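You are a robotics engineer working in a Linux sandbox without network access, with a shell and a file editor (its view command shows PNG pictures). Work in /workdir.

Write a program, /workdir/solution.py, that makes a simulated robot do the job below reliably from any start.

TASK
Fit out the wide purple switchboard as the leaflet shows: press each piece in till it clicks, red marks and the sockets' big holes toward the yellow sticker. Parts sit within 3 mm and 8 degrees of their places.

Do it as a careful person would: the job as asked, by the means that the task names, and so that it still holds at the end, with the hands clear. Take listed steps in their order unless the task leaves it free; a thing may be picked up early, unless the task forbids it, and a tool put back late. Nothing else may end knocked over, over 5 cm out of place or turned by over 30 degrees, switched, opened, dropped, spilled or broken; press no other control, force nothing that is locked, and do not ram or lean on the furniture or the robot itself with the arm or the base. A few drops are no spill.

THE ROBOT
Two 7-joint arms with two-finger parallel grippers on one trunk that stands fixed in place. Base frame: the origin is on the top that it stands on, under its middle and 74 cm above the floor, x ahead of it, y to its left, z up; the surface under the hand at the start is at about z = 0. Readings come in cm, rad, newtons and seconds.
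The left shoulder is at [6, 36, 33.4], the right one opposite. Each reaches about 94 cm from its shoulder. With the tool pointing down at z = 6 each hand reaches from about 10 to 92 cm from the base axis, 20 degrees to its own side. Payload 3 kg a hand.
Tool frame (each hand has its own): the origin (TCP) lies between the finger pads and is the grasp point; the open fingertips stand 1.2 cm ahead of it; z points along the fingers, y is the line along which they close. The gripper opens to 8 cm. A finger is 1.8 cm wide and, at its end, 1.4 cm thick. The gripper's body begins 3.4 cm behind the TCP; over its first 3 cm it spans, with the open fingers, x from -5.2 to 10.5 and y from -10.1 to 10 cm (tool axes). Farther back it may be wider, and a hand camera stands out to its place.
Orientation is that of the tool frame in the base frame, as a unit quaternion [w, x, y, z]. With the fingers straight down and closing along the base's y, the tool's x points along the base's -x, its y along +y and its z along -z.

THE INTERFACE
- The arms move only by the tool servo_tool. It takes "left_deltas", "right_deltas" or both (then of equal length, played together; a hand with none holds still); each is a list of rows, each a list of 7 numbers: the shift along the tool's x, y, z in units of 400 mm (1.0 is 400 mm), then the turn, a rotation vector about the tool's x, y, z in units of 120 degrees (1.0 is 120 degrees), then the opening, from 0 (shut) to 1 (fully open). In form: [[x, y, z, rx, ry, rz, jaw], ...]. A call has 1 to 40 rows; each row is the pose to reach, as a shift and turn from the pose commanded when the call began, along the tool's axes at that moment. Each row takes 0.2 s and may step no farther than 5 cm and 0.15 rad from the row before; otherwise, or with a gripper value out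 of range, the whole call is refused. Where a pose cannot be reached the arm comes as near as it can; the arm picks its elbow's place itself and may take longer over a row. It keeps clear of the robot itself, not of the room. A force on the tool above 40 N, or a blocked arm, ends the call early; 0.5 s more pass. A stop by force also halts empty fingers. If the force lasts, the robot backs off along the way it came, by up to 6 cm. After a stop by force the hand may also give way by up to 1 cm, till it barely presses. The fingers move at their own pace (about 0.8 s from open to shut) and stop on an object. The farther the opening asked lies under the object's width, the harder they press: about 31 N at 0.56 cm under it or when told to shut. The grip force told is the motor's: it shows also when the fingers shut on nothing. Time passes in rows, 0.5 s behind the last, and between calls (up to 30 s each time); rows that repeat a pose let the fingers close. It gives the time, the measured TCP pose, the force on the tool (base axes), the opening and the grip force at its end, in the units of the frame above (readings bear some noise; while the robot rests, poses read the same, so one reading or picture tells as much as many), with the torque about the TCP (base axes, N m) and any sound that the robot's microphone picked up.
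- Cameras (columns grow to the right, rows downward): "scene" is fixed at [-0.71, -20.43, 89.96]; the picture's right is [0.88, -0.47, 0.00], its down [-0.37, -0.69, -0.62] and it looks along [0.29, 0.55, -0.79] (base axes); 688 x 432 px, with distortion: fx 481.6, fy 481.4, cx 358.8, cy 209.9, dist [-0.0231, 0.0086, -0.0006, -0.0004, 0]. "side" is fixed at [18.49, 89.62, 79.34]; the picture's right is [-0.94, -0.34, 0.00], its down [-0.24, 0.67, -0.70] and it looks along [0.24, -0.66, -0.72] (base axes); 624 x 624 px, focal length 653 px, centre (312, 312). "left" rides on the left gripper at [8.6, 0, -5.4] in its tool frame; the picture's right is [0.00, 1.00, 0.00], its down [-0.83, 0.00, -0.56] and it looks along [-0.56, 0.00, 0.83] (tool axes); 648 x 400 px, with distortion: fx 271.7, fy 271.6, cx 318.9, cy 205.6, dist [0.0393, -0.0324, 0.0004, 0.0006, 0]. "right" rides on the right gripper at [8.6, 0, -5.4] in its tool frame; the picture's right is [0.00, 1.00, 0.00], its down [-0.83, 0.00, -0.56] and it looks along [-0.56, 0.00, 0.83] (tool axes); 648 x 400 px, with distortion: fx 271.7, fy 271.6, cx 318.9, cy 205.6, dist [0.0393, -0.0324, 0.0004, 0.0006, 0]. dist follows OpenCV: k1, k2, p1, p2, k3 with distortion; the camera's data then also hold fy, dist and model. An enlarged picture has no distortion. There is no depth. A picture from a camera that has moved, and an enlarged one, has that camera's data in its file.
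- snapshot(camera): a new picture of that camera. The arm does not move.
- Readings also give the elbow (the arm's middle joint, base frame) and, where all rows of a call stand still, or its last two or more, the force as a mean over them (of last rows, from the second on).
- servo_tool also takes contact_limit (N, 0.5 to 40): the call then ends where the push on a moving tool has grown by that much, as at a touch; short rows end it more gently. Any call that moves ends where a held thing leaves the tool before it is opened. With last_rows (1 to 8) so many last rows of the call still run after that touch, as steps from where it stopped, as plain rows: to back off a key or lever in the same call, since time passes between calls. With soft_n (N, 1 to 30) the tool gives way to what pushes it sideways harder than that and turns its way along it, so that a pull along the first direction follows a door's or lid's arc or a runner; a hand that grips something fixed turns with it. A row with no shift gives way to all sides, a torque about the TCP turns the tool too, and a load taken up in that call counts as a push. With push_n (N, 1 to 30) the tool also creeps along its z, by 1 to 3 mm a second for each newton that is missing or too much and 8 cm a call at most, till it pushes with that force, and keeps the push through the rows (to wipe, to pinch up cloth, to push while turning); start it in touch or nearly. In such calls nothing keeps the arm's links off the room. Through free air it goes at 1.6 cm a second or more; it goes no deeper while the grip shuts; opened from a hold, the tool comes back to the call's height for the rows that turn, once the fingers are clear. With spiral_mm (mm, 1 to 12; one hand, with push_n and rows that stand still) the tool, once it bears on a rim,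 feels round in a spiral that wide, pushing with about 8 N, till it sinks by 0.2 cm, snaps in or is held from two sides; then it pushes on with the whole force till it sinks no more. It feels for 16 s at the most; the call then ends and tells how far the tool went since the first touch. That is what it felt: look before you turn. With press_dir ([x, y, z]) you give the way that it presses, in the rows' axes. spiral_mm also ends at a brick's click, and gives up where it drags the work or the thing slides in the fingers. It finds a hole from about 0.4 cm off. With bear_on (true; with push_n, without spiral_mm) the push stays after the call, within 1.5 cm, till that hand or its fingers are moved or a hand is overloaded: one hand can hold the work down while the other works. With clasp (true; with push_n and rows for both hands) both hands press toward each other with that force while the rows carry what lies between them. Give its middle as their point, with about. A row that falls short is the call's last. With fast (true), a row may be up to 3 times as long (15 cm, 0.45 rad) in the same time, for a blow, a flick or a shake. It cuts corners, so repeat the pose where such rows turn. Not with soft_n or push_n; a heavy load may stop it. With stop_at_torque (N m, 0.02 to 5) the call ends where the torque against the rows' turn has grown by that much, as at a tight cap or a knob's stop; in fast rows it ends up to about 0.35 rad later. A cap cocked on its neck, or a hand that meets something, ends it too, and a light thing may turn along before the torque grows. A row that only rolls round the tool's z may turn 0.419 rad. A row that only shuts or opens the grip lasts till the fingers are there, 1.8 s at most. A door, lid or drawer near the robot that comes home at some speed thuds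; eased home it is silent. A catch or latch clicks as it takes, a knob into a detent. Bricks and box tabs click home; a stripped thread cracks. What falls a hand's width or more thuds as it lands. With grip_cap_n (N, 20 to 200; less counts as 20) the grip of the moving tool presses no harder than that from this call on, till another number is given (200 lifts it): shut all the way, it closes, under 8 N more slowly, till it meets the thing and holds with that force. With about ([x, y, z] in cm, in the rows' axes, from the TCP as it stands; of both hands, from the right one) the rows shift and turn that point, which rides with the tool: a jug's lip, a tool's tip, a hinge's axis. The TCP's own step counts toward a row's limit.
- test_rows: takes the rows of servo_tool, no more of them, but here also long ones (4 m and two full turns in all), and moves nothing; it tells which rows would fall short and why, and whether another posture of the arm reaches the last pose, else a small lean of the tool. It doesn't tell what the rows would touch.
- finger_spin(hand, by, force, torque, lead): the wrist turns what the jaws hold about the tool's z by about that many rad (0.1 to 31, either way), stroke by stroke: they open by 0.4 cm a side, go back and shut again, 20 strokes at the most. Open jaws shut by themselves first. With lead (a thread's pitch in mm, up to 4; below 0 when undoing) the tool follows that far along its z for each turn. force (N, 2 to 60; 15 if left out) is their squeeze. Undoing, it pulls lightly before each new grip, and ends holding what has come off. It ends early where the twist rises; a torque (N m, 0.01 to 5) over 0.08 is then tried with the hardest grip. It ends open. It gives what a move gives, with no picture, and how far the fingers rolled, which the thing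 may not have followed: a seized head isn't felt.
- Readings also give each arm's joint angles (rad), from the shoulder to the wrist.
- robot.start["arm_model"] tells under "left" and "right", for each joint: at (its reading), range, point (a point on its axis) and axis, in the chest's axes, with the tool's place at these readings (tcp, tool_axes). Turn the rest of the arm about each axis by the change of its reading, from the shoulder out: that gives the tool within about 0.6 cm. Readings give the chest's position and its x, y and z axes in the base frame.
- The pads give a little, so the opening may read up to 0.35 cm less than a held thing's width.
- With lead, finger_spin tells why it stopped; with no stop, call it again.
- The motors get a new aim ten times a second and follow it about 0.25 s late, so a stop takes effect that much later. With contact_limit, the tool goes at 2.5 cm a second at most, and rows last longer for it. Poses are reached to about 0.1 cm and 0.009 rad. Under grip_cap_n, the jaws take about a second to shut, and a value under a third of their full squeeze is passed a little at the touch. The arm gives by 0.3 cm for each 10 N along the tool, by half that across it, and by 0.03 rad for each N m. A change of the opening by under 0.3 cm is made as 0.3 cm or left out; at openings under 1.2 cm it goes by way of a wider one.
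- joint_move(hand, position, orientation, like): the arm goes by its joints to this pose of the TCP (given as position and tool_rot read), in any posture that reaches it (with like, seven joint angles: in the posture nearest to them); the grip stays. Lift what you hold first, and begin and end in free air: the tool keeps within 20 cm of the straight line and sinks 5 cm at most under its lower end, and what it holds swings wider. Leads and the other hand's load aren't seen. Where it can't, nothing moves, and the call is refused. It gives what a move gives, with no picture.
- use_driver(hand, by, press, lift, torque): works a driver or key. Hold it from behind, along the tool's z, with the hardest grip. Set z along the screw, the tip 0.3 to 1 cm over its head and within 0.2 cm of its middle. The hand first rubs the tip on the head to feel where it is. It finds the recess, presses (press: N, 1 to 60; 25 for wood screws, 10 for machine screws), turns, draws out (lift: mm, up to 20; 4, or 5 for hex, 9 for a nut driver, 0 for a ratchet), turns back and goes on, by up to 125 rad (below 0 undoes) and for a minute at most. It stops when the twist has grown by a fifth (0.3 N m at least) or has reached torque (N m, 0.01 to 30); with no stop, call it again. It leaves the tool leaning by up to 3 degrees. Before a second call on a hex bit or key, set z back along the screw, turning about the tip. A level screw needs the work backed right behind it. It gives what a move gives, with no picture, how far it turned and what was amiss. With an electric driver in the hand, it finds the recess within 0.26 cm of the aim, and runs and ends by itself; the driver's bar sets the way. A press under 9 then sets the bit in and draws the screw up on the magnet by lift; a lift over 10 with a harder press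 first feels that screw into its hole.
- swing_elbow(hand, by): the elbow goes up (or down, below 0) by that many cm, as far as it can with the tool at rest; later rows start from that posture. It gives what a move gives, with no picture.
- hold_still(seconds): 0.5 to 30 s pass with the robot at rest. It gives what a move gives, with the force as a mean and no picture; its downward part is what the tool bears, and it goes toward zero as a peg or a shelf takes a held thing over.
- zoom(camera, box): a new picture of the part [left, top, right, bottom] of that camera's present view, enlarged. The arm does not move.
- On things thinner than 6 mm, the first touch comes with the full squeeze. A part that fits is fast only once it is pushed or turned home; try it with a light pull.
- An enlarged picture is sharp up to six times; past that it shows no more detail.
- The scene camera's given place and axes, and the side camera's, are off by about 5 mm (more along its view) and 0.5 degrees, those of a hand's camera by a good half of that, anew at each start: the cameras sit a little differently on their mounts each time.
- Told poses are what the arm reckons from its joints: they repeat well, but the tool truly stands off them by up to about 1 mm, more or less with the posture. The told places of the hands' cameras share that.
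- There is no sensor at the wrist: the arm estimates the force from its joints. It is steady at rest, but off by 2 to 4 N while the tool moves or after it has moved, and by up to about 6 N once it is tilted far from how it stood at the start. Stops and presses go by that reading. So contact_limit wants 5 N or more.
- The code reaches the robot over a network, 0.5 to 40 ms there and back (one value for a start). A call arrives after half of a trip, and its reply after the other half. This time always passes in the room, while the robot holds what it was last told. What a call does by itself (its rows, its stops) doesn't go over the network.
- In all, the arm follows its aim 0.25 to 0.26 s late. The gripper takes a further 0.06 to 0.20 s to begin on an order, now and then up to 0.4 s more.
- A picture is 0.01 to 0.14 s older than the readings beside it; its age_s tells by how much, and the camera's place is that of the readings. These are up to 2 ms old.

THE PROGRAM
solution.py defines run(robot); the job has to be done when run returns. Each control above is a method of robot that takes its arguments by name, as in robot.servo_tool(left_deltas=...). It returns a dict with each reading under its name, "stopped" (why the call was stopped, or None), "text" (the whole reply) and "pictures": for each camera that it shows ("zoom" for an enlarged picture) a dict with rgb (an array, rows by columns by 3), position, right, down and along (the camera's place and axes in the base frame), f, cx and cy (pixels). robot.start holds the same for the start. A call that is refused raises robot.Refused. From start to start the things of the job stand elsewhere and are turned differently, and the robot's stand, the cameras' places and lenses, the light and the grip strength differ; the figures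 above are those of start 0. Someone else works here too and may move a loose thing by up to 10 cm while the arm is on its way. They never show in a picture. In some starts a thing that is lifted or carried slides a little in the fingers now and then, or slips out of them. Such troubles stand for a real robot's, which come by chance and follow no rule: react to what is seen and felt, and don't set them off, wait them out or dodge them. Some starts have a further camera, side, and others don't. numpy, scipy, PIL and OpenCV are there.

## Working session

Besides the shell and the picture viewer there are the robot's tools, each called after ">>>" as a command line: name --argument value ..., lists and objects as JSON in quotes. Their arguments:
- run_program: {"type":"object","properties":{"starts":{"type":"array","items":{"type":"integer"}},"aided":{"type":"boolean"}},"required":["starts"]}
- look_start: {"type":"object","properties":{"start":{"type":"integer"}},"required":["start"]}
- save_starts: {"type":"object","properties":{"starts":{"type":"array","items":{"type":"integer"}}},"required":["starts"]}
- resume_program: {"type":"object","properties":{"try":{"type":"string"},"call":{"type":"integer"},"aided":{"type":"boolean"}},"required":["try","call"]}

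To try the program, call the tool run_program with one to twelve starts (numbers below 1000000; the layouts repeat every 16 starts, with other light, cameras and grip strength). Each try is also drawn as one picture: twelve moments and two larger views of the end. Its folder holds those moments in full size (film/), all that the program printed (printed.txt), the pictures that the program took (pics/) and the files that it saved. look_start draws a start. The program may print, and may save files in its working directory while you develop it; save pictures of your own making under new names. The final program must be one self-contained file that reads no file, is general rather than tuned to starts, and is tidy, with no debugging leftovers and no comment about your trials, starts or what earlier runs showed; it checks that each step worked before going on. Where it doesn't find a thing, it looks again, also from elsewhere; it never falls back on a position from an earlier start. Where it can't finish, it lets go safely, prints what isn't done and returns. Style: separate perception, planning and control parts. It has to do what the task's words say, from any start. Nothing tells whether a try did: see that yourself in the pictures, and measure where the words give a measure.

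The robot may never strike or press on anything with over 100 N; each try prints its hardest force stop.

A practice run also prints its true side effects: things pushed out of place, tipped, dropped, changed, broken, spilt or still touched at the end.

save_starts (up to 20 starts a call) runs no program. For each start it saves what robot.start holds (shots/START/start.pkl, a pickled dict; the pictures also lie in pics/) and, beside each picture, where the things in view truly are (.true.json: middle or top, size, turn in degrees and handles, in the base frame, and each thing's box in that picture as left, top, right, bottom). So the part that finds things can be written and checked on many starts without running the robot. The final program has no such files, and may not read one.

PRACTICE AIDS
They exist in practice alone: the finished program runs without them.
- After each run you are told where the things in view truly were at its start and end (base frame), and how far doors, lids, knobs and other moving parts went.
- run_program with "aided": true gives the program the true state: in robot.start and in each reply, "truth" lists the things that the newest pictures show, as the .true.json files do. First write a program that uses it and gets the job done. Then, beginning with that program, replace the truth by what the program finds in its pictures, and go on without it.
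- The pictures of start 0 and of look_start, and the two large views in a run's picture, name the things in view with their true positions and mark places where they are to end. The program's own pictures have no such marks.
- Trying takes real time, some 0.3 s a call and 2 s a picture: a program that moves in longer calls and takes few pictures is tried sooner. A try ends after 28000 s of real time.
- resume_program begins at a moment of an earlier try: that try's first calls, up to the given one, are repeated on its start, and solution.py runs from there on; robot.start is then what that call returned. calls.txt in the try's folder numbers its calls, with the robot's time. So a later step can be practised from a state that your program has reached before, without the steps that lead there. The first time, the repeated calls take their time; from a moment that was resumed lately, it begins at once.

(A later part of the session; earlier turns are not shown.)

```bash
cd /workdir; cat src/f_reach.py; sed -n 1,260p src/g_plan.py
```

```text
# ======================================================================================================
# Planning: postures and the room that they need
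# ======================================================================================================

class Solids:
    """Boxes in the base frame, from pairs of a frame (or many frames) and the boxes that ride on it."""

    def __init__(self, things):
        turns, centres, halves = [], [], []
        for frames, boxes in things:
            frames = np.reshape(frames, (-1, 4, 4))
            turns.append(np.repeat(frames[:, :3, :3], len(boxes), axis=0))
            centres.append((boxes[:, 0] @ frames[:, :3, :3].transpose(0, 2, 1) + frames[:, None, :3, 3]).reshape(-1, 3))
            halves.append(np.tile(boxes[:, 1], (len(frames), 1)))
        self.turns, self.centres, self.halves = map(np.concatenate, (turns, centres, halves))

    def distances(self, points):
        """From each point to each box; below zero inside it."""
        local = (points @ self.turns.transpose(1, 0, 2).reshape(3, -1)).reshape(*points.shape[:-1], len(self.centres), 3)
        beyond = abs(local - np.einsum("mi,mij->mj", self.centres, self.turns)) - self.halves
        return np.linalg.norm(np.maximum(beyond, 0), axis=-1) + np.minimum(beyond.max(-1), 0)

    def gap(self, other, limit=4.0):
        """The least room between these boxes and the other's, by separating axes; limit at the most."""
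        mine, theirs = np.nonzero(other.distances(self.centres) < np.linalg.norm(self.halves, axis=1)[:, None] + limit)
        if not len(mine):
            return limit
        a, b = self.turns[mine].transpose(0, 2, 1), other.turns[theirs].transpose(0, 2, 1)
        axes = unit(np.concatenate([a, b, np.cross(a[:, :, None], b[:, None]).reshape(-1, 9, 3)], axis=1))
        room = abs(axes @ (self.centres[mine] - other.centres[theirs])[..., None])
        for sides, halves in ((a, self.halves[mine]), (b, other.halves[theirs])):
            room -= abs(axes @ sides.transpose(0, 2, 1)) @ halves[..., None]
        room[np.linalg.norm(axes, axis=-1) < 0.5] = -np.inf
        return min(limit, room.max(1).min())


class Chain:
    """The kinematics of one arm. A posture is a row of seven joint angles."""

    def __init__(self, start, name):
        model = start["arm_model"][name]
        self.shoulder = np.array(start["chest position"]) + np.array(model["point"][1]) @ np.array(start["chest axes"])
        self.low, self.high = np.array(model["range"]).T
        self.high[3] -= 0.08
        self.low[4], self.high[4] = -1.5, 1.5    # short of where the wrist flips over
        self.signs = np.where(np.arange(7) % 2, 1, np.sign(model["axis"][0][2]))
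        self.link = ARM_BALLS[:, 0].astype(int)

    def forward(self, postures):
        """The tool's poses and the centres of the arm's balls."""
        angles = np.atleast_2d(postures) * self.signs
        turns = [rot(2, np.zeros(len(angles)))]
        for joint in range(7):
            turns.append(turns[-1] @ rot(1 if joint % 2 else 2, angles[:, joint]))
        elbow = turns[3] @ UPPER_ARM
        wrist = elbow + turns[4] @ FOREARM
        tool = wrist + turns[6] @ WRIST
        origins = [0 * elbow] * 4 + [elbow - turns[4] @ UPPER_ARM, wrist - turns[5] @ (UPPER_ARM + FOREARM),
                                     wrist - turns[6] @ (UPPER_ARM + FOREARM),
                                     tool - turns[7] @ (UPPER_ARM + FOREARM + WRIST)]
        balls = np.einsum("knij,kj->nki", np.array(turns)[self.link], ARM_BALLS[:, 1:4])
        tools = np.tile(np.eye(4), (len(angles), 1, 1))
        tools[:, :3, :3], tools[:, :3, 3] = turns[7], tool + self.shoulder
        return tools, balls + np.array(origins)[self.link].transpose(1, 0, 2) + self.shoulder

    def postures(self, tool):
        """Postures that reach the pose, over the last joint's range in two branches; NaN where there is none."""
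        q7 = np.linspace(self.low[6], self.high[6], 145) * self.signs[6]
        sixth = tool[:3, :3] @ rot(2, -q7)
        wrist = tool[:3, 3] - sixth @ WRIST - self.shoulder
        upper, fore = np.linalg.norm(UPPER_ARM), np.linalg.norm(FOREARM)
        found = []
        with np.errstate(invalid="ignore"):
            bend = np.arccos(((wrist ** 2).sum(1) - upper ** 2 - fore ** 2) / (2 * upper * fore))
            q4 = np.arctan2(*UPPER_ARM[::2]) - np.arctan2(*FOREARM[::2]) + bend
            in_fourth, in_sixth = rot(1, -q4) @ UPPER_ARM + FOREARM, np.einsum("nji,nj->ni", sixth, wrist)
            swing = np.arccos(in_fourth[:, 2] / np.hypot(in_sixth[:, 0], in_sixth[:, 2]))
            q6 = (1.8 - swing - np.arctan2(in_sixth[:, 0], in_sixth[:, 2])) % (2 * np.pi) - 1.8
            in_fifth = np.einsum("nij,nj->ni", rot(1, q6), in_sixth) * np.sign(in_fourth[:, :1])
            q5 = -np.arctan2(in_fifth[:, 1], in_fifth[:, 0])
            for shoulder_side in (1, -1):
                third = shoulder_side * sixth @ rot(1, -q6) @ rot(2, -q5) @ rot(1, -q4)
                q1, q3 = np.arctan2(third[:, 1, 2], third[:, 0, 2]), np.arctan2(third[:, 2, 1], -third[:, 2, 0])
                q2 = shoulder_side * np.arccos(np.clip(shoulder_side * third[:, 2, 2], -1, 1))
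                found.append(np.stack([q1, q2, q3, q4, q5, q6, q7], 1) * self.signs)
        return np.concatenate(found)

    def slack(self, postures):
        """How far the postures keep from the joints' limits. The elbow folds less far while the forearm is twisted."""
        room = np.minimum(postures - self.low, self.high - postures)
        room[..., 3] -= 0.17 * np.sin(postures[..., 4]) ** 4
        return np.nan_to_num(room.min(-1), nan=-1)

    def folded_up(self, twist):
        """A posture high above the work, pointing ahead; twist turns the shoulder's housings."""
        return np.array([twist, -0.2, -twist, 1.1, 0, 2.2, 0]) * self.signs


OTHER = {"left": "right", "right": "left"}
UNSEEN = Shape().solid((120, 0, 14), (200, 400, 28)).solid((117, 0, 50), (100, 400, 200)).boxes
WALL = Shape().solid((50, 0, 50), (100, 400, 200)).boxes
HAND = Solids([(np.eye(4), HAND_BOXES)])


class Room:
    """Tells how freely one arm moves while the other stands still."""

    def __init__(self, chains, name, idle_posture, world, without=()):
        self.name, self.chain = name, chains[name]
        other_tool, (self.other_balls,) = chains[OTHER[name]].forward(idle_posture)
        large = [(np.eye(4), FIXTURES), (other_tool, HAND_BOXES)] + world.large_things()
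        if world.leaflets:
            large.append((pose(X * max(carry(leaflet, Y * LEAFLET_SIZE[1])[0] for leaflet in world.leaflets)), WALL))
        else:
            large.append((np.eye(4), UNSEEN))
        self.large = Solids([(frame, boxes[:len(FIXTURES)]) for frame, boxes in large])
        self.all = Solids(large + world.small_things(without))

    def hand_gap(self, tools, bulk):
        return Solids([(np.asarray(tools) @ offset, boxes) for offset, boxes in bulk]).gap(self.all)

    def arm_gap(self, postures):
        """For each posture the least room of the links, and that between the hand and the robot."""
        tools, balls = self.chain.forward(postures)
        link, radius = self.chain.link, ARM_BALLS[:, 4]
        gaps = [(self.large.distances(balls[:, link > 2]).min(-1) - radius[link > 2]).min(-1)]
        other = np.broadcast_to(self.other_balls, balls.shape)
        for mine, those, theirs in ((link > 2, other, link >= 0), (link > 4, balls, link < 3)):
            between = np.linalg.norm(balls[:, mine, None] - those[:, None, theirs], axis=-1)
            gaps.append((between - radius[mine, None] - radius[theirs]).min((1, 2)))
            local = (those[:, theirs] - tools[:, None, :3, 3]) @ tools[:, :3, :3]
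            gaps.append((HAND.distances(local).min(-1) - radius[theirs]).min(-1))
        return np.min(gaps, axis=0)

    def best_posture(self, tools, near):
        """A posture for the first pose from which the arm can go on through the others, and its cost."""
        track = []
        for tool in tools:
            postures = self.chain.postures(tool)
            postures = postures[self.chain.slack(postures) > 0.04]
            if not len(postures):
                return None, np.inf
            track.append(postures[cdist(track[-1], postures).argmin(1)] if track else postures[::len(postures) // 30 + 1])
        track = np.array(track)
        stride = abs(np.diff(track, axis=0, prepend=track[:1])).max((0, 2))
        gap = self.arm_gap(track.reshape(-1, 7)).reshape(len(tools), -1).min(0)
        cost = (4 * np.maximum(0.3 - self.chain.slack(track).min(0), 0) + 0.6 * np.maximum(4 - gap, 0) + stride
                + 0.2 * abs(track[0] - near).max(1) + 0.15 * (track[-1][:, [2, 4]] ** 2).sum(1))
        cost[(gap < 1.2) | (stride > 1)] = np.inf
        return track[0, cost.argmin()], cost.min()

    def free_between(self, start, goal, bulk, hand_margin, arm_margin):
        steps = np.linspace(start, goal, int(abs(goal - start).max() / 0.06) + 2)
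        tools = self.chain.forward(steps)[0]
        points = tools[:, :3, 3]
        way = unit(points[-1] - points[0])
        along = np.clip((points - points[0]) @ way, 0, np.linalg.norm(points[-1] - points[0]))
        return (np.linalg.norm(points - points[0] - along[:, None] * way, axis=1).max() < 18
                and points[:, 2].min() > points[[0, -1], 2].min() - 4
                and self.hand_gap(tools, bulk) >= hand_margin and self.arm_gap(steps).min() >= arm_margin)

    def paths(self, start, goal, bulk):
        """Lists of postures that lead to the goal along straight joint moves, the short ones first."""
        hand_margin = min(2.5, self.hand_gap(self.chain.forward([start, goal])[0], bulk) - 0.3)
        arm_margin = min(2.5, self.arm_gap([start, goal]).min() - 0.3)

        def free(a, b):
            return self.free_between(a, b, bulk, hand_margin, arm_margin)

        if free(start, goal):
            yield [goal]
        random = np.random.default_rng(0)
        vias = start + random.uniform(0, 1, (500, 1)) * (goal - start)
        vias += random.normal(size=vias.shape) * random.uniform(0.05, 0.7, (500, 1))
        vias = vias[self.chain.slack(vias) > 0.06]
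        vias = vias[self.arm_gap(vias) > arm_margin + 1]
        from_start, to_goal = [], []
        for via in sorted(vias, key=lambda via: np.linalg.norm(via - start) + np.linalg.norm(via - goal)):
            first, last = free(start, via), free(via, goal)
            if first and last:
                yield [via, goal]
            elif first or last:
                (from_start if first else to_goal).append(via)
        pairs = sorted(itertools.product(from_start, to_goal), key=lambda pair: np.linalg.norm(pair[0] - pair[1]))
        yield from ([*pair, goal] for pair in pairs[:200] if free(*pair))


# ======================================================================================================
# Planning: grasps and transfers
# ======================================================================================================

HOLD_DEPTH = 0.48      # how far ahead of the TCP the held point lies
HOVER = 3.0            # the length of the straight way in to a stop
TRAVEL_HEIGHT = 14.0
WORK_MIDDLE = np.array([32.0, 5, 0])


@dataclass(eq=False)
class Grasp:
    """A way to hold a part, in the part's frame. Leaning, skewed, off-centre and shallow ones are for cramped spots."""
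    kind: Kind
    yaw: float
    pitch: float = 0.0      # round the line along which the fingers close; a half turn comes from behind
    roll: float = 0.0
    skew: float = 0.0
    offset: float = 0.0     # as a share of the way from the middle toward the end
    shallow: float = 0.0    # how much nearer to the fingertips it is held
    by_foot: bool = False
    cost: float = 0.0

    @property
    def across(self):
        """The axis of the part along which the fingers close."""
        return int(abs(np.cos(self.yaw)) > 0.5)

    @property
    def size(self):
        return self.kind.foot[0] if self.by_foot else self.kind.size

    @property
    def width(self):
        return self.size[self.across]

    @property
    def span(self):
        """The room that the part takes between the fingers as they come in."""
        return (self.width + 1.8 * np.sin(abs(self.skew))) / np.cos(self.skew)

    @property
    def fits(self):
        """Whether the part can be set into its place with it."""
        plain = abs(self.pitch) < 20 * DEG and not (self.roll or self.skew or self.offset or self.by_foot)
        return plain and (self.across == 1 or self.kind.size != NARROW)

    def seen_from(self, turn):
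        point = rot(2, self.yaw) @ X * self.offset * (self.size[1 - self.across] / 2 - 0.7)
        point[2] = self.kind.foot[1] if self.by_foot else self.kind.grip
        return inverse(pose(point, turn) @ pose(-Z * (HOLD_DEPTH + self.shallow)))

    def hold(self):
        """The part's pose in the tool's frame as the fingers come in."""
        return self.seen_from(downward(self.yaw + self.skew, self.pitch) @ rot(0, self.roll))

    def held(self):
        """And once they have squared it."""
        return self.seen_from(downward(self.yaw, self.pitch))


def grasps_of(kind, frame=None):
    """The grasps of an upright part, or of a stray one at the frame, the plain ones first.
    Those of a stray one are the plainer the nearer to upright they can set it down."""
    stray, round_one = frame is not None, kind is KNOB
    skews = (0,) if stray or round_one else (0, -15, 15, -30, 30)
    rolls = (0, -8, 8, -16, 16) if stray else (0, -8, 8)
    grasps = []
    for yaw, pitch in itertools.product(range(0, 360, 15 if round_one else 90), range(-180, 180, 15)):
        turn = (frame[:3, :3] if stray else np.eye(3)) @ downward(yaw * DEG, pitch * DEG)
        lean = np.arccos(min(-turn[2, 2], 1)) / DEG
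        if lean > 50:
            continue
        depths = (0, 0.25, 0.5) if stray else (0.25 if pitch else 0,)
        for roll, skew, offset, shallow, by_foot in itertools.product(
                rolls, skews, (0,) if round_one else (0, -1, 1), depths, {False, abs(pitch) >= 90}):
            cost = (lean / 20 + abs(roll) / 2.7 + abs(skew) / 4 + 2 * abs(offset) + 12 * shallow ** 2 * stray
                    + max(pitch - 50, -30 - pitch, 0) / 5)
            grasps.append(Grasp(kind, *np.radians([yaw, pitch, roll, skew]), offset, shallow, by_foot, cost))
    return sorted((grasp for grasp in grasps if grasp.span < FULL_OPENING - 1.2), key=lambda grasp: grasp.cost)


GRASPS = {kind: grasps_of(kind) for kind in KINDS}


def bulk_of(opening, kind=None, hold=None):
    """The hand and what it holds, as pairs of a pose in the tool's frame and the boxes that ride on it."""
    hand = [(np.eye(4), np.concatenate([HAND_BOXES, finger_boxes(opening)]))]
    return hand + [(hold, kind.shape.boxes)] if kind else hand


def lowest(frame, boxes):
    return (carry(frame, boxes[:, 0])[:, 2] - boxes[:, 1] @ abs(frame[2, :3])).min()


def release_pose(grasp, opening):
    """The pose nearest to upright in which the held part can be let go on or just over the top, about the origin."""
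    for tilt in np.arange(0, 150, 10) * DEG:
        frame = pose(turn=rot(2, grasp.yaw) @ rot(1, -np.sign(grasp.pitch) * tilt) @ rot(2, -grasp.yaw))
        frame = raised(frame, -lowest(frame, grasp.kind.shape.boxes))
        drop = max(0.3 - lowest(frame @ inverse(grasp.held), bulk_of(opening)[0][1]), 0)
        if drop <= 0.2 + 0.8 * tilt:
            break
    return raised(frame, drop)


def entry_depth(kind, hold):
    """How far the fingers can set the part into its place before they let go."""
    return np.clip(lowest(inverse(hold), finger_boxes(0)) - 0.3, 0.4, kind.sink - 0.3)


@dataclass
class Stop:
    """A pose to work at. The arm travels to the posture above it, and the hand comes in by way of hover."""
    tool: np.ndarray
    hover: np.ndarray
    above: np.ndarray
    posture: np.ndarray
    opening: float
    cost: float


@dataclass
class Transfer:
    """One part brought by one hand to a target: its place, or a spot from which it is easier to take."""
    name: str
    part: Part
    grasp: Grasp
    idle: np.ndarray
    pick: Stop
    target: np.ndarray = None
    drop: Stop = None
    place: Place = None

    @property
    def cost(self):
        return self.grasp.cost + self.pick.cost + (self.drop.cost if self.drop else 0)


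class Planner:
    """Chooses hand, grasp and postures. It avoids what has failed before."""

    def __init__(self, start, world):
        self.chains = {name: Chain(start, name) for name in OTHER}
        self.world = world
        self.failures = []

    def idle_posture(self, name, point=None):
        """Where the arm waits while the other works at the point: its shoulder's housings turned aside."""
        chain = self.chains[name]
        if point is None or np.linalg.norm((point - chain.shoulder)[:2]) > 30:
            point = WORK_MIDDLE
        return chain.folded_up(np.clip(np.arctan2(*(point - chain.shoulder)[1::-1]), -2, 2))

    def fixed_things(self):
        return [(np.eye(4), FIXTURES[1:4])] + [(pose(chain.shoulder), FOOT) for chain in self.chains.values()]

    def room(self, name, idle, without=()):
        return Room(self.chains, name, idle, self.world, without)

    def viewpoint(self, point, postures):
        """The hand that best looks straight down from the point, its posture, and that of the other arm."""
        found = []
        for name, yaw in itertools.product(OTHER, np.arange(4) * np.pi / 2):
            idle = self.idle_posture(OTHER[name], point)
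            room, turn = self.room(name, idle), downward(yaw, CAMERA_SLANT)
            tool = pose(point - turn @ CAMERA[:3, 3], turn)
```

```bash
cd /workdir; sed -n 260,420p src/g_plan.py; cat src/h_hand.py
```

```text
            tool = pose(point - turn @ CAMERA[:3, 3], turn)
            posture, cost = room.best_posture([tool], postures[name])
            if cost < np.inf and room.hand_gap(tool, bulk_of(FULL_OPENING)) > 2.5:
                found.append((cost + 2 * abs(np.sin(yaw)), name, posture, idle))
        return min(found, key=lambda entry: entry[0])[1:] if found else None

    def ways_in(self, room, tool):
        """Pairs of a hover pose and a pose above it, with what they cost."""
        point = tool[:3, 3]
        outward, inward = unit(np.array([point - room.chain.shoulder, WORK_MIDDLE - point]) * (1, 1, 0))
        axis = -tool[:3, 2]
        backs = [(Z, Z, 0)] if axis[2] > 0.999 else [(axis, Z, 0), (Z, Z, 0.5)] + [(axis, axis, 0)] * bool(axis[2] > 0.6)
        for aside, (back, up, cost) in itertools.product((0 * Z, 6 * outward, 6 * inward, 12 * inward), backs):
            hover = pose(HOVER * back) @ tool
            rise = up * max(TRAVEL_HEIGHT - hover[2, 3], 1) / up[2]
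            yield hover, pose(rise + aside) @ hover, cost + np.linalg.norm(aside) / 15

    def stop(self, room, kind, hold, frame, openings, near, margin=0.2):
        """How the hand gets to hold the part at this frame, or None."""
        tool, best = frame @ inverse(hold), None
        gaps = [room.hand_gap(tool, bulk_of(opening)) for opening in openings]
        risks = [5 * max(0.4 - gap, 0) + 0.8 * index if gap >= margin else np.inf for index, gap in enumerate(gaps)]
        if min(risks) == np.inf or room.best_posture([tool], near)[1] == np.inf:
            return None
        opening = openings[np.argmin(risks)]
        empty, loaded = bulk_of(opening), bulk_of(opening, kind, hold)
        for hover, above, cost in self.ways_in(room, tool):
            if best and best.cost < cost + 1.5:
                continue
            way = [between(hover, above, share) for share in (0, 0.2, 0.4, 0.6, 0.8, 1)]
            if min(room.hand_gap(between(tool, hover, 0.5), empty), room.hand_gap(way, loaded)) >= margin:
                posture, effort = room.best_posture([above, hover, tool], near)
                cost += effort + 0.5 * max(3 - room.hand_gap(above, loaded), 0)
                if cost < (best.cost if best else np.inf):
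                    best = Stop(tool, hover, above, posture, opening, cost)
        if best:
            clutter = Solids([(tool, empty[0][1])]).distances(self.world.clutter).min(initial=9)
            best.cost += min(risks) + 6 * np.clip(1.2 - clutter, 0, 1.2) + 6 * sum(
                name == room.name and np.all(np.less(apart(where, tool), (3, 0.2))) for name, where in self.failures)
        return best

    def pick(self, room, idle, part, grasp, near):
        stop = self.stop(room, part.kind, grasp.hold, part.frame, (grasp.span + 1.2, grasp.span + 0.7), near)
        return stop and Transfer(room.name, part, grasp, idle, stop)

    def picks(self, part, postures, grasps, without=()):
        """The ways to take the part with these grasps, leaving out those far worse than the best."""
        idles = {name: self.idle_posture(OTHER[name], part.frame[:3, 3]) for name in OTHER}
        rooms = [self.room(name, idle, (part, *without)) for name, idle in idles.items()]
        found = []
        for grasp, room in itertools.product(grasps, rooms):
            if grasp.cost > 0.1 and grasp.cost + 0.5 > min((pick.cost for pick in found), default=np.inf):
                break
            pick = self.pick(room, idles[room.name], part, grasp, postures[room.name])
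            if pick:
                found.append(pick)
        return sorted(found, key=lambda pick: pick.cost)

    def set_in(self, pick, place):
        """The ways to go on from the pick and set the part into the place."""
        kind, room = place.kind, self.room(pick.name, pick.idle, (pick.part,))
        for half_turns in range(1 if kind.marked else 2):
            target = level(place.point, np.pi * half_turns)
            entered = self.world.board @ raised(target, kind.sink - entry_depth(kind, pick.grasp.hold) + 0.1)
            stop = self.stop(room, kind, pick.grasp.hold, entered, [pick.grasp.width + 0.6], pick.pick.posture, 0)
            if stop:
                stop.cost += 8 * abs(pick.grasp.pitch)
                yield replace(pick, target=target, drop=stop, place=place)

    def put_down(self, pick, frame):
        """The way to go on from the pick and set the part down on the top, if the hand can."""
        room = self.room(pick.name, pick.idle, (pick.part,))
        opening = pick.part.kind.size[pick.grasp.across] + 1
        stop = self.stop(room, pick.part.kind, pick.grasp.held, frame, [opening], pick.pick.posture)
        return stop and replace(pick, target=frame, drop=stop)

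    def direct(self, part, place, postures):
        grasps = [grasp for grasp in GRASPS[part.kind] if grasp.fits]
        return [way for pick in self.picks(part, postures, grasps) for way in self.set_in(pick, place)]

    def free_spots(self, part):
        """Bare spots on the top between the arms, the roomy and handy ones first."""
        spots = grid(np.arange(18, 46, 3), span(33, 3), [1.0])
        spots = spots[abs(spots[:, 1] - self.world.board[1, 3]) < 32]
        room = Solids(self.world.large_things() + self.world.small_things((part,))).distances(spots).min(-1)
        room = np.minimum(room, cdist(spots[:, :2], self.world.clutter[:, :2]).min(1, initial=99))
        order = np.argsort(0.5 * np.maximum(8 - room, 0) + np.linalg.norm(spots - WORK_MIDDLE, axis=1) / 15)
        chosen = []
        for spot in spots[order][room[order] > 4.2] * (1, 1, 0):
            if all(np.linalg.norm(spot - other) > 5 for other in chosen):
                chosen.append(spot)
        return chosen

    def by_way_of_the_top(self, part, place, postures):
        """The best way to move the part to a spot from which it can go to its place, and the cost of both legs."""
        picks = self.picks(part, postures, GRASPS[part.kind])[:6]
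        best, least, lying = None, np.inf, part.frame
        for count, spot in enumerate(self.free_spots(part)[:10] if picks else []):
            if count >= 2 and best:
                break
            for yaw in yaw_of(self.world.board) + np.arange(8 if part.kind.marked else 4) * np.pi / 4:
                part.frame = level(spot, yaw)
                onward = min((way.cost for way in self.direct(part, place, postures)), default=np.inf)
                for pick, half_turns in itertools.product(picks, range(1 if part.kind.marked else 2)):
                    way = pick.cost + onward + 0.5 < least and self.put_down(pick, level(spot, yaw + np.pi * half_turns))
                    if way and way.cost + onward < least:
                        best, least = way, way.cost + onward
        part.frame = lying
        return best, least

    def clearing(self, part, postures):
        """A transfer that takes away a neighbour which keeps the fingers from the part."""
        near = [other for other in self.world.loose
                if other is not part and not other.stray and apart(other.frame, part.frame)[0] < 14]
        if self.picks(part, postures, grasps_of(part.kind, part.frame) if part.stray else GRASPS[part.kind], near):
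            for other in sorted(near, key=lambda other: apart(other.frame, part.frame)[0]):
                own_place = next(place for place in PLACES[::-1] if place.kind is other.kind)
                way, _ = self.by_way_of_the_top(other, own_place, postures)
                if way:
                    return way
        return None

    def transfer(self, place, postures, working):
        """The next transfer toward filling the place; working is the hand that moved last."""
        parts = [part for part in self.world.loose if part.kind is place.kind and not part.stray]
        ways = [(way, way.cost + (way.name != working)) for part in parts for way in self.direct(part, place, postures)]
        for part in sorted(parts, key=lambda part: np.linalg.norm(part.frame[:3, 3] - WORK_MIDDLE)):
            if min((cost for _, cost in ways), default=np.inf) > 7 and not any(way and not way.place for way, _ in ways):
                way, cost = self.by_way_of_the_top(part, place, postures)
                ways.append((way, cost + 2))
        way = min(ways, key=lambda entry: entry[1], default=(None,))[0]
        return way or next(filter(None, (self.clearing(part, postures) for part in parts)), None)

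    def renewed(self, transfer, near):
        """The same transfer for the world as it is now known, or None if it cannot be done any more."""
        room = self.room(transfer.name, transfer.idle, (transfer.part,))
        pick = self.pick(room, transfer.idle, transfer.part, transfer.grasp, near)
        return pick and self.onward(replace(transfer, pick=pick.pick))

    def onward(self, transfer):
        """The transfer with its second half planned anew, or None."""
        if transfer.place:
            return min(self.set_in(transfer, transfer.place), key=lambda way: way.cost, default=None)
        return self.put_down(transfer, transfer.target)

    def aside(self, transfer):
        """The best way to put the held part down anywhere, as near to upright as can be, or None."""
        transfer, release = replace(transfer, place=None), release_pose(transfer.grasp, FULL_OPENING)
        ways = []
        for count, spot in enumerate(self.free_spots(transfer.part)[:10]):
            if count < 2 or not ways:
                ways += filter(None, (self.put_down(transfer, level(spot, yaw) @ release) for yaw in np.arange(8) * np.pi / 4))
        return min(ways, key=lambda way: way.cost, default=None)

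    def rescue(self, part, postures):
        """A transfer that brings a stray part onto the top, upright or nearer to it, or None."""
        picks = self.picks(part, postures, grasps_of(part.kind, part.frame))
        return next(filter(None, map(self.aside, picks)), None) or self.clearing(part, postures)


# ======================================================================================================
# Control: one arm with its gripper and camera
# ======================================================================================================

SHIFT_UNIT, TURN_UNIT, MOST_ROWS = 40.0, 120 * DEG, 40
GENTLE = 12    # N; the push at which a move near the work stops


class Setback(Exception):
    """A step did not go as planned."""


class Lost(Setback):
    """The room is not as the program knows it."""


class Hand:
    def __init__(self, robot, name):
        self.robot, self.name = robot, name
        self.camera = View(robot.start["pictures"][name])
        self.mount, self.calibrated = np.eye(4), False
        self.way_out = []
        self.read(robot.start)
        self.jaw = min(self.opening, FULL_OPENING)

    def read(self, reply):
        w, x, y, z = reply[self.name + "_tool_rot"]
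        self.tool = pose(reply[self.name + "_position"], Rotation.from_quat([x, y, z, w]).as_matrix())
        self.posture = np.array(reply[self.name + "_joint angles"])
        self.opening = reply[self.name + "_opening"]
        self.force = np.array(reply[self.name + "_wrist_force"])
        self.heard = str(reply.get("heard") or "")

    def play(self, poses, **options):
        """Takes the tool through the poses, one a row. Tells whether it got to the end without a stop."""
        for first in range(0, len(poses), MOST_ROWS):
            steps = inverse(self.tool) @ np.array(poses[first:first + MOST_ROWS])
            rows = np.c_[steps[:, :3, 3] / SHIFT_UNIT, rotvec(steps[:, :3, :3]) / TURN_UNIT,
                         np.full(len(steps), self.jaw / FULL_OPENING)]
            reply = self.robot.servo_tool(**{self.name + "_deltas": rows.tolist()}, **options)
            if self.stopped(reply):
                return False
            if not self.is_at(poses[first + len(steps) - 1], 3, 6 * DEG):
                raise Setback(f"the {self.name} hand fell short")
        return True

    def stopped(self, reply):
        """Takes in the reply to a move and tells whether the move was cut short."""
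        self.read(reply)
        if "left the tool" in (reply["stopped"] or "") and self.jaw == 0:
            self.jaw = max(self.opening, 0.5)
            self.read(self.robot.hold_still(seconds=2))
            raise Lost(f"a part slipped out of the {self.name} hand")
        return bool(reply["stopped"])

    def way(self, *targets, step=3.0):
        """Rows along straight lines from the tool through the targets."""
        poses = [self.tool]
        for target in targets:
            distance, angle = apart(poses[-1], target)
            shares = np.linspace(0, 1, int(max(distance / step, angle / 0.12)) + 2)[1:]
            poses += [between(poses[-1], target, share) for share in shares]
        return poses[1:]

    def move(self, *targets):
        """Goes through the targets, which should be clear of everything."""
        for way in (targets, targets[-1:]):
            if not self.play(self.way(*way) + [targets[-1]]):
                raise Setback(f"the {self.name} hand met something on its way")
            if self.is_at(targets[-1]):
                return
        raise Setback(f"the {self.name} hand fell short")

    def is_at(self, target, distance=0.5, angle=3 * DEG):
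        return bool(np.all(np.less(apart(self.tool, target), (distance, angle))))

    def withdraw(self):
        """Goes back out the way that it came in."""
        way = [target for target in self.way_out if target[2, 3] > self.tool[2, 3] + 0.3]
        if way:
            self.move(*way)
        self.way_out = []

    def holds(self):
        return self.jaw == 0 and self.opening > 0.6

    def feel_toward(self, *targets, limit, step):
        """Creeps through the targets till something pushes back. Tells whether it did."""
        return not self.play(self.way(*targets, step=step), contact_limit=limit)

    def set_opening(self, opening):
        self.jaw = min(opening, FULL_OPENING)
        self.play([self.tool])

    def jump(self, posture, tool):
        x, y, z, w = Rotation.from_matrix(tool[:3, :3]).as_quat().tolist()
        reply = self.robot.joint_move(hand=self.name, position=tool[:3, 3].tolist(), orientation=[w, x, y, z],
                                      like=posture.tolist())
        if self.stopped(reply):
            raise Setback(f"the {self.name} arm was stopped: {reply['stopped']}")

    def pixels(self, points):
        """Where the points lie in the whole picture of the hand's camera."""
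        return self.camera.project(carry(self.camera.frame @ inverse(self.tool @ CAMERA @ self.mount), points))

    def zoom(self, box):
        picture = self.robot.zoom(camera=self.name, box=[int(round(edge)) for edge in box])["pictures"]["zoom"]
        view = View(picture, self.mount)
        self.tool = view.told @ inverse(CAMERA)
        return view

    def look(self, points):
        """A picture enlarged round the points."""
        size = self.camera.size
        pixels = np.clip(self.pixels(points), 0, size)
        half = size / 2 * np.clip((np.ptp(pixels, axis=0) + 12) / size, 1 / 6, 1).max()
        middle = np.clip((pixels.min(0) + pixels.max(0)) / 2, half, size - half)
        return self.zoom(np.r_[middle - half, middle + half])

    def look_all_over(self):
        half = self.camera.size / 2
        return [self.zoom(np.r_[corner * (half - 8), half + corner * (half - 8) + 8]) for corner in grid((0, 1), (0, 1))]

    def fingers(self):
        return self.tool, finger_boxes(self.opening)

    def calibrate(self):
        """Finds how the camera sits on its mount from where it sees the open fingers."""
        mount = camera_mount(self.look(carry(self.tool, grid((-1, 1), (-6, 6), (-0.7, 1.2)))), self.opening)
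        self.calibrated = mount is not None
        if self.calibrated:
            self.mount = mount
```

```bash
cd /workdir; cat src/i_job.py; cat dev/x_debug.py
```

```text
# ======================================================================================================
# Control: the job
# ======================================================================================================

VIEWPOINTS = np.array([(32, -6, 52), (32, 42, 52), (43, 18, 50), (43, 54, 50), (43, -18, 50), (22, 14, 50),
                       (22, 58, 52), (22, -16, 52)], float)
CLEARANCE = 0.5       # between a part and the rim while it is lined up
PROBES = ((0, 0), (0, 0), (0.13, 0), (-0.13, 0), (0, 0.13), (0, -0.13), (0.26, 0), (-0.26, 0))
PRESSES = (28, 33, 37)
ATTEMPTS = 8


class Job:
    def __init__(self, robot):
        self.robot = robot
        self.hands = {name: Hand(robot, name) for name in OTHER}
        self.world = World()
        self.planner = Planner(robot.start, self.world)
        self.working = "right"
        self.surveys = 0

    def postures(self):
        return {name: hand.posture for name, hand in self.hands.items()}

    def open_places(self):
        return [place for place in PLACES if place not in self.world.fitted]

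    # ---- Getting about

    def travel(self, hand, goal, transfer=None):
        """Brings the arm to the posture; transfer is that of the part it holds."""
        held = (transfer.part.kind, transfer.grasp.held) if transfer else ()
        room = self.planner.room(hand.name, self.hands[OTHER[hand.name]].posture, [transfer.part] if transfer else ())
        for refusals in range(5):
            if abs(hand.posture - goal).max() < 0.12:
                return
            paths = room.paths(hand.posture, goal, bulk_of(hand.opening, *held))
            path = next(itertools.islice(paths, refusals, None), None)
            if path is None:
                break
            with contextlib.suppress(self.robot.Refused):
                for posture in path:
                    hand.jump(posture, room.chain.forward(posture)[0][0])
                return
        raise Setback(f"the {hand.name} arm finds no free way")

    def take_up_position(self, name, posture, idle):
        self.travel(self.hands[OTHER[name]], idle)
        self.travel(self.hands[name], posture)
        self.working = name
        return self.hands[name]

    def rise(self):
        """Lifts both hands from where they start to above everything on the top."""
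        for hand in self.hands.values():
            lifted = raised(hand.tool, 3)
            hand.jaw = FULL_OPENING
            hand.move(lifted, pose(np.clip(lifted[:3, 3], (-np.inf, -np.inf, 42), (48, np.inf, np.inf)), lifted[:3, :3]))
            hand.calibrate()

    # ---- Looking

    def look_down_from(self, point):
        """Views of the top and the fingers in them, or None if no hand gets there."""
        viewpoint = self.planner.viewpoint(point, self.postures())
        if viewpoint is None:
            return None
        hand = self.take_up_position(*viewpoint)
        if hand.jaw < FULL_OPENING:
            hand.set_opening(FULL_OPENING)
        if not hand.calibrated:
            hand.calibrate()
        return hand.look_all_over(), hand.fingers()

    def look_round(self, point):
        """Close views of the point from three sides, and the fingers in them."""
        inward = unit((WORK_MIDDLE - point) * (1, 1, 0))
        eyes = (point + aside * inward + height * Z for aside, height in ((0, 23), (6, 24), (0, 32), (12, 27), (12, 38)))
        viewpoint = next(filter(None, (self.planner.viewpoint(eye, self.postures()) for eye in eyes)), None)
        if viewpoint is None:
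            return []
        hand, sights = self.take_up_position(*viewpoint), []
        room, middle = self.planner.room(hand.name, viewpoint[2]), hand.tool
        hand.jaw = FULL_OPENING
        for shift in np.array([(0, 0, 0), (-4, 8, 0), (-4, -8, 0), (8, 0, 0)]):
            tool = pose(middle[:3, :3] @ CAMERA[:3, :3] @ rot(2, -np.pi / 2) @ shift) @ middle
            if room.hand_gap([between(middle, tool, 0.5), tool], bulk_of(FULL_OPENING)) > 1.5:
                hand.play(hand.way(middle, tool) + [tool])
                sights.append((hand.look(point + grid((-5.5, 5.5), (-5.5, 5.5), [0])), hand.fingers()))
        return sights

    def survey(self):
        """Finds the board, the leaflets and the loose parts, from as many points as that takes."""
        world, sights, parts, searched = self.world, [], [], 0
        wanted = [place.kind for place in self.open_places()]
        self.surveys += 1
        for point in VIEWPOINTS + 2 * (self.surveys > 1) * rot(2, 2.4 * self.surveys)[:, 0]:
            with contextlib.suppress(Setback):
                sights += filter(None, [self.look_down_from(point)])
            if len(sights) < 2 or not (searched or self.find_large_things(sights)):
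                continue
            for views, fingers in sights[searched:]:
                screens = [fingers, *self.planner.fixed_things(), *world.large_things()]
                parts += find_parts(views, screens) + find_parts_on_board(views, fingers, world)
            searched = len(sights)
            world.loose = likeliest(parts, wanted)
            if sum(part.score > SURE for part in world.loose) == len(wanted):
                break
        if not searched:
            raise Lost("the switchboard and its leaflet are not to be seen")
        world.clutter = find_clutter(sights, self.planner.fixed_things(), world)

    def find_large_things(self, sights):
        fits = [find_board(views, self.world.fitted, [fingers]) for views, fingers in sights]
        board = max(filter(None, fits), key=lambda fit: fit.seen, default=None)
        leaflets = find_leaflets(sights)
        if board and leaflets:
            self.world.board, self.world.leaflets = on_the_top(board.frame), leaflets
        return bool(board and leaflets)

    def review(self, hand, part):
        """Looks closely at the part and what lies round it, and notes where they are."""
        world = self.world
        views = [hand.look(part.kind.bounds(part.frame, 5))]
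        screens = [hand.fingers(), *world.large_things()]
        seen = part_near(part.kind, part.frame, views, 2, 20 * DEG, screens)
        if seen.outline < 0.6:
            world.loose.remove(part)
            raise Lost(f"the {part.kind.name} is not where it was")
        if seen.kind is not part.kind:
            raise Lost(f"a {seen.kind.name} was taken for a {part.kind.name}")
        part.frame = seen.frame
        for other in world.loose:
            if other is not part and views[0].shows(other.frame[:3, 3]):
                seen = part_near(other.kind, other.frame, views, 1, 0, screens)
                if seen.kind is other.kind and seen.score > LIKELY:
                    other.frame = seen.frame

    def sight_board(self, view, screens):
        """Finds the board in a view of most of it."""
        for reach, swing in ((1.5, 2 * DEG), (11, 20 * DEG)):
            fit = board_near(on_the_top(self.world.board), self.world.fitted, [view], reach, swing, screens)
            if fit.support > 0.65 and fit.seen > 60:
                self.world.board = fit.frame
                return
        raise Lost("the switchboard is not where it was")

    def track_board(self, view, screens):
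        fit = board_tracked(self.world.board, self.world.fitted, view, screens)
        if fit.support < 0.5 or fit.seen < 20:
            raise Lost("the switchboard is not where it was")
        self.world.board = fit.frame

    def sight_held(self, hand, kind, hold, around):
        """How the part sits in the fingers, from a picture that also takes in these points, with that picture."""
        view = hand.look(np.r_[kind.bounds(hand.tool @ hold, 1), around])
        fit = part_in_hand(kind, hold, view, hand.opening)
        if fit.support < 0.45:
            raise Setback(f"the {kind.name} does not sit in the fingers as it should")
        return inverse(hand.tool) @ fit.frame, view, [hand.fingers(), (fit.frame, kind.shape.boxes)]

    # ---- Moving a part

    def come_in(self, hand, stop, end, limit=GENTLE):
        """Goes from above the stop to the pose end. Tells whether the hand met something."""
        hand.way_out = [stop.hover, stop.above]
        if hand.feel_toward(stop.above, stop.hover, limit=GENTLE, step=0.5):
            raise Lost(f"something is in the way of the {hand.name} hand")
        return hand.feel_toward(end, limit=limit, step=0.3)

    def take(self, transfer):
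        """Picks the part up. Gives the transfer as it stands after a close look."""
        hand, part = self.take_up_position(transfer.name, transfer.pick.posture, transfer.idle), transfer.part
        self.review(hand, part)
        transfer = self.planner.renewed(transfer, hand.posture)
        if transfer is None:
            raise Setback(f"the {part.kind.name} has to be taken in another way")
        pick, grasp = transfer.pick, transfer.grasp
        if abs(hand.posture - pick.posture).max() > 0.6:
            self.travel(hand, pick.posture)
        hand.set_opening(pick.opening)
        if self.come_in(hand, pick, pick.tool):
            raise Lost(f"the fingers met something beside the {part.kind.name}")
        if not hand.is_at(pick.tool):
            raise Setback(f"the {hand.name} hand does not reach the {part.kind.name}")
        hand.set_opening(0)
        if not grasp.width - 0.45 < hand.opening < grasp.span + 0.25:
            hand.set_opening(pick.opening)
            raise Lost(f"the fingers did not close on the {part.kind.name}")
        return transfer

    def set_down(self, hand, transfer):
        drop = transfer.drop
        self.travel(hand, drop.posture, transfer)
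        self.come_in(hand, drop, raised(drop.tool, -0.1), limit=7)
        if hand.tool[2, 3] > drop.tool[2, 3] + 1:
            raise Lost("the spot for the part is not bare")
        transfer.part.frame = transfer.target
        hand.set_opening(drop.opening)
        hand.withdraw()

    def bring_to_board(self, hand, transfer):
        """Carries the part to above its place. Gives the transfer for the board as found, and the hold."""
        kind, hold = transfer.part.kind, transfer.grasp.held
        for _ in range(3):
            self.travel(hand, transfer.drop.posture, transfer)
            planned = self.world.board
            hold, view, screens = self.sight_held(hand, kind, hold, carry(planned, grid((-14, 14), (-8, 8), [0])))
            self.sight_board(view, screens)
            if np.all(np.less(apart(planned, self.world.board), (1.5, 4 * DEG))):
                return transfer, hold
            transfer = self.planner.onward(transfer)
            if transfer is None:
                break
        raise Lost("the switchboard has moved")

    def set_in(self, hand, transfer, hold):
        """Lines the part up with its place and lowers it into it."""
        kind = transfer.part.kind

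        def tool_for(height, offset=(0, 0)):
            tool = self.world.board @ raised(transfer.target, height) @ inverse(hold)
            return tool @ pose((*offset, 0))

        stop = replace(transfer.drop, hover=tool_for(kind.sink + HOVER))
        if self.come_in(hand, stop, tool_for(kind.sink + CLEARANCE + 0.2)):
            raise Lost(f"the {kind.name} met something above its place")
        offsets = list(PROBES)
        for _ in range(2 * len(PROBES)):
            hold, view, screens = self.sight_held(hand, kind, hold, self.round_about(transfer.place))
            self.track_board(view, screens)
            lined_up = tool_for(kind.sink + CLEARANCE, offsets[0])
            if not hand.is_at(lined_up, 0.45, 2.5 * DEG):
                hand.feel_toward(lined_up, limit=GENTLE, step=0.3)
                continue
            entry = entry_depth(kind, hold)
            met = hand.feel_toward(lined_up, lined_up, tool_for(kind.sink - entry, offsets.pop(0)), limit=7, step=0.12)
            if tool_for(kind.sink)[2, 3] - hand.tool[2, 3] > (0.3 if met else min(0.3, entry - 0.1)):
                return
            if not offsets:
                break
            hand.move(raised(hand.tool, CLEARANCE + 0.1))
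        raise Setback(f"the {kind.name} does not go into its place")

    def round_about(self, place):
        return carry(self.world.board, grid((-6, 6), (-6, 6), [0]) + (*place.point[:2], 0))

    def height_in_place(self, hand, transfer):
        """How far above its seat the part stands in its place."""
        kind, seat = transfer.part.kind, self.world.board @ transfer.target
        view = hand.look(self.round_about(transfer.place))
        self.track_board(view, [hand.fingers(), (raised(seat, 0.3), kind.shape.boxes)])
        seat = self.world.board @ transfer.target
        fit = part_in_place(kind, seat, view, [hand.fingers(), *self.world.large_things()])
        error = inverse(seat) @ fit.frame
        if fit.support < 0.45 or np.linalg.norm(error[:2, 3]) > 0.3 or abs(yaw_of(error)) > 7 * DEG:
            raise Lost(f"the {kind.name} does not stand in its place")
        return error[2, 3]

    def press_home(self, hand, transfer):
        """Lets the part go and presses on it with the fingertips till it clicks."""
        kind, turn = transfer.part.kind, inverse(transfer.grasp.held)[:3, :3]
        fingertip = pose((-0.8 * np.sign(transfer.grasp.pitch), 0, TIP))

        def tool_for(height):
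            return self.world.board @ transfer.target @ pose(Z * (kind.crown + height), turn) @ inverse(fingertip)

        hand.set_opening(transfer.drop.opening)
        hand.move(raised(hand.tool, 1.8))
        height = self.height_in_place(hand, transfer)
        for force in PRESSES:
            hand.set_opening(kind.straddle)
            hand.feel_toward(tool_for(height + 1), tool_for(height + 0.25), limit=GENTLE, step=0.4)
            hand.feel_toward(tool_for(-1.2 - force / 30), limit=force, step=0.08)
            clicked = "snap" in hand.heard or "click" in hand.heard
            hand.jaw = transfer.drop.opening
            hand.move(tool_for(2.3))
            before, height = height, self.height_in_place(hand, transfer)
            if height < 0.06 or clicked and height < min(0.2, before):
                return
        raise Setback(f"the {kind.name} does not click home")

    def carry_out(self, transfer):
        hand, stop = self.hands[transfer.name], transfer.pick
        try:
            transfer = self.take(transfer)
            hand.withdraw()
            stop = transfer.drop
            if transfer.place:
                transfer, hold = self.bring_to_board(hand, transfer)
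                self.set_in(hand, transfer, hold)
                self.press_home(hand, transfer)
                self.world.loose.remove(transfer.part)
                self.world.fitted.append(transfer.place)
                hand.withdraw()
            else:
                self.set_down(hand, transfer)
        except Setback:
            self.planner.failures.append((transfer.name, stop.tool))
            self.free_hand(hand, transfer)
            raise

    def free_hand(self, hand, transfer):
        """Backs out of whatever the hand was doing and puts down what it holds."""
        for _ in range(3):
            with contextlib.suppress(Setback):
                hand.withdraw()
                way = hand.holds() and self.planner.aside(transfer)
                if way:
                    self.set_down(hand, way)
                if not hand.holds():
                    return

    # ---- The whole

    def fill(self, place):
        setbacks = 0
        for _ in range(3 * ATTEMPTS):
            try:
                transfer = self.planner.transfer(place, self.postures(), self.working)
                if transfer is None:
                    raise Lost(f"no {place.kind.name} is to be seen where it can be taken")
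                self.carry_out(transfer)
            except Setback as setback:
                print(f"Setback: {setback}.")
                setbacks += 1
                if setbacks == ATTEMPTS or any(hand.holds() for hand in self.hands.values()):
                    raise
                if isinstance(setback, Lost):
                    self.survey()
            if place in self.world.fitted:
                return
        raise Setback(f"the {place.kind.name} cannot be brought to its place")

    def do(self):
        self.rise()
        self.survey()
        for place in PLACES:
            self.fill(place)

    def clear_hands(self):
        for name, hand in self.hands.items():
            with contextlib.suppress(Setback):
                hand.withdraw()
                self.travel(hand, self.planner.idle_posture(name))


def run(robot):
    job = Job(robot)
    try:
        job.do()
    except (Setback, robot.Refused) as trouble:
        print(f"Stopping: {trouble}.")
    job.clear_hands()
    missing = [place.kind.name for place in job.open_places()]
    print("Not fitted: " + ", ".join(missing) + "." if missing else "All parts are fitted.")


# ---------------- development logging ----------------
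import time as _time, pickle as _pickle, traceback as _tb
np.set_printoptions(precision=2, suppress=True, linewidth=200)
_LOG = open('debug.txt', 'w'); _T0 = _time.time(); _N = [0, 0.0]; _VIEWS = {}
def _log(*a):
    print(f'[{_N[0]:4d} t{_N[1]:6.1f} r{_time.time()-_T0:5.0f}]', *a, file=_LOG, flush=True)
def _d(F): return f'{F[:3,3]} y{yaw_of(F)/DEG:.1f} t{tilt_of(F)/DEG:.1f}'
_Q = {}; _JUMPS = []
def _jump(kw, rep):
    _JUMPS.append(dict(kw, call=_N[0], before=dict(_Q), after=rep and rep[kw['hand'] + '_joint angles'])); _pickle.dump(_JUMPS, open('jumps.pkl', 'wb'))
class _Robot:
    def __init__(s, r): s.r = r; s.start = r.start; s.Refused = r.Refused
    def __getattr__(s, k):
        f = getattr(s.r, k)
        def g(**kw):
            _N[0] += 1
            try: rep = f(**kw)
            except s.r.Refused as e:
                _log('   REFUSED', k, e, np.array(kw.get('position', [])), np.array(kw.get('like', [])))
                if k == 'joint_move': _jump(kw, None)
                raise
            if k == 'joint_move': _jump(kw, rep)
            if k != 'zoom': _Q.update({n: rep[n + '_joint angles'] for n in OTHER})
            if k != 'zoom':
                _N[1] = rep.get('time', _N[1])
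                n = kw.get('hand') or ('left' if 'left_deltas' in kw else 'right')
                rows = kw.get(n + '_deltas', [])
                _log('     ', k[:5], n[0], len(rows), {a: b for a, b in kw.items() if a in ('contact_limit', 'push_n', 'spiral_mm')} or '', np.array(rep[n + '_position']), 'F', np.array(rep[n + '_wrist_force']), 'o', rep[n + '_opening'], rep['stopped'] or '', rep.get('heard') or '', 'q', np.array(rep[n + '_joint angles']))
            return rep
        return g
def _wrap(owner, name, show):
    f = getattr(owner, name) if not isinstance(owner, dict) else owner[name]
    def g(*a, **k):
        t = _time.process_time()
        r = f(*a, **k)
        m = show(r, *a, **k)
        if m: _log(name, m, f'({_time.process_time()-t:.1f}s)')
        return r
    if isinstance(owner, dict): owner[name] = g
    else: setattr(owner, name, g)
def _keep(v, h, *a, **k):
    name = f'z{_N[0]:04d}'
    cv2.imwrite(name + '.jpg', v.rgb[..., ::-1].astype(np.uint8), [cv2.IMWRITE_JPEG_QUALITY, 97])
    _VIEWS[name] = dict(told=v.told, focal=v.focal, middle=v.middle, mount=h.mount, tool=h.tool, opening=h.opening, hand=h.name)
    _pickle.dump(_VIEWS, open('views.pkl', 'wb'))
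def _fit(r, *a, **k): return r and f'{_d(r.frame)} sup {r.support:.2f} n {r.seen:.0f}'
_G = globals()
_wrap(Hand, 'zoom', _keep)
_wrap(Hand, 'calibrate', lambda r, h: f'{h.name} {h.calibrated} {h.mount[:3,3]}')
_wrap(_G, 'part_in_hand', _fit); _wrap(_G, 'part_in_place', _fit); _wrap(_G, 'board_near', _fit); _wrap(_G, 'board_tracked', _fit)
_wrap(Job, 'survey', lambda r, j: _d(j.world.board) + ''.join(f'\n      {p.kind.name} {_d(p.frame)} {p.score:.2f}' for p in j.world.loose) + f'\n      leaflets {[l[:2,3] for l in j.world.leaflets]}')
_wrap(Job, 'review', lambda r, j, h, p: f'{p.kind.name} {_d(p.frame)}')
_wrap(Job, 'sight_held', lambda r, j, h, kind, hold, a: f'hold {r[0][:3,3]} moved {(r[0]-hold)[:3,3]} turn {rotvec(r[0][:3,:3]@hold[:3,:3].T)/DEG}')
_wrap(Job, 'height_in_place', lambda r, j, h, t: f'{t.part.kind.name} {r:.3f}')
_wrap(Planner, 'transfer', lambda r, p, place, *a: f'=========== {place.kind.name} {place.point} ' + (f'{r.name} from {_d(r.part.frame)} cost {r.cost:.1f} grasp {r.grasp.cost:.1f} w {r.grasp.width} ' + ('direct' if r.place else 'STAGE ' + _d(r.target)) if r else 'NONE'))
_si = Setback.__init__
def _init(s, *a): _log('!!!!!! SETBACK', *a); _si(s, *a)
Setback.__init__ = _init
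_run = run
def run(robot):
    try: _run(_Robot(robot))
    except Exception:
        _log(_tb.format_exc()); print('CRASH', _tb.format_exc()[-120:])
    _log('END')

ATTEMPTS = 4
_print = print
def print(*a, **k):
    if not str(a[0]).startswith('Setback'): _print(*a, **k)
def _do(self):
    self.rise(); self.survey()
    for place in PLACES:
        try: self.fill(place)
        except Setback:
            if any(h.holds() for h in self.hands.values()): raise
Job.do = _do
```

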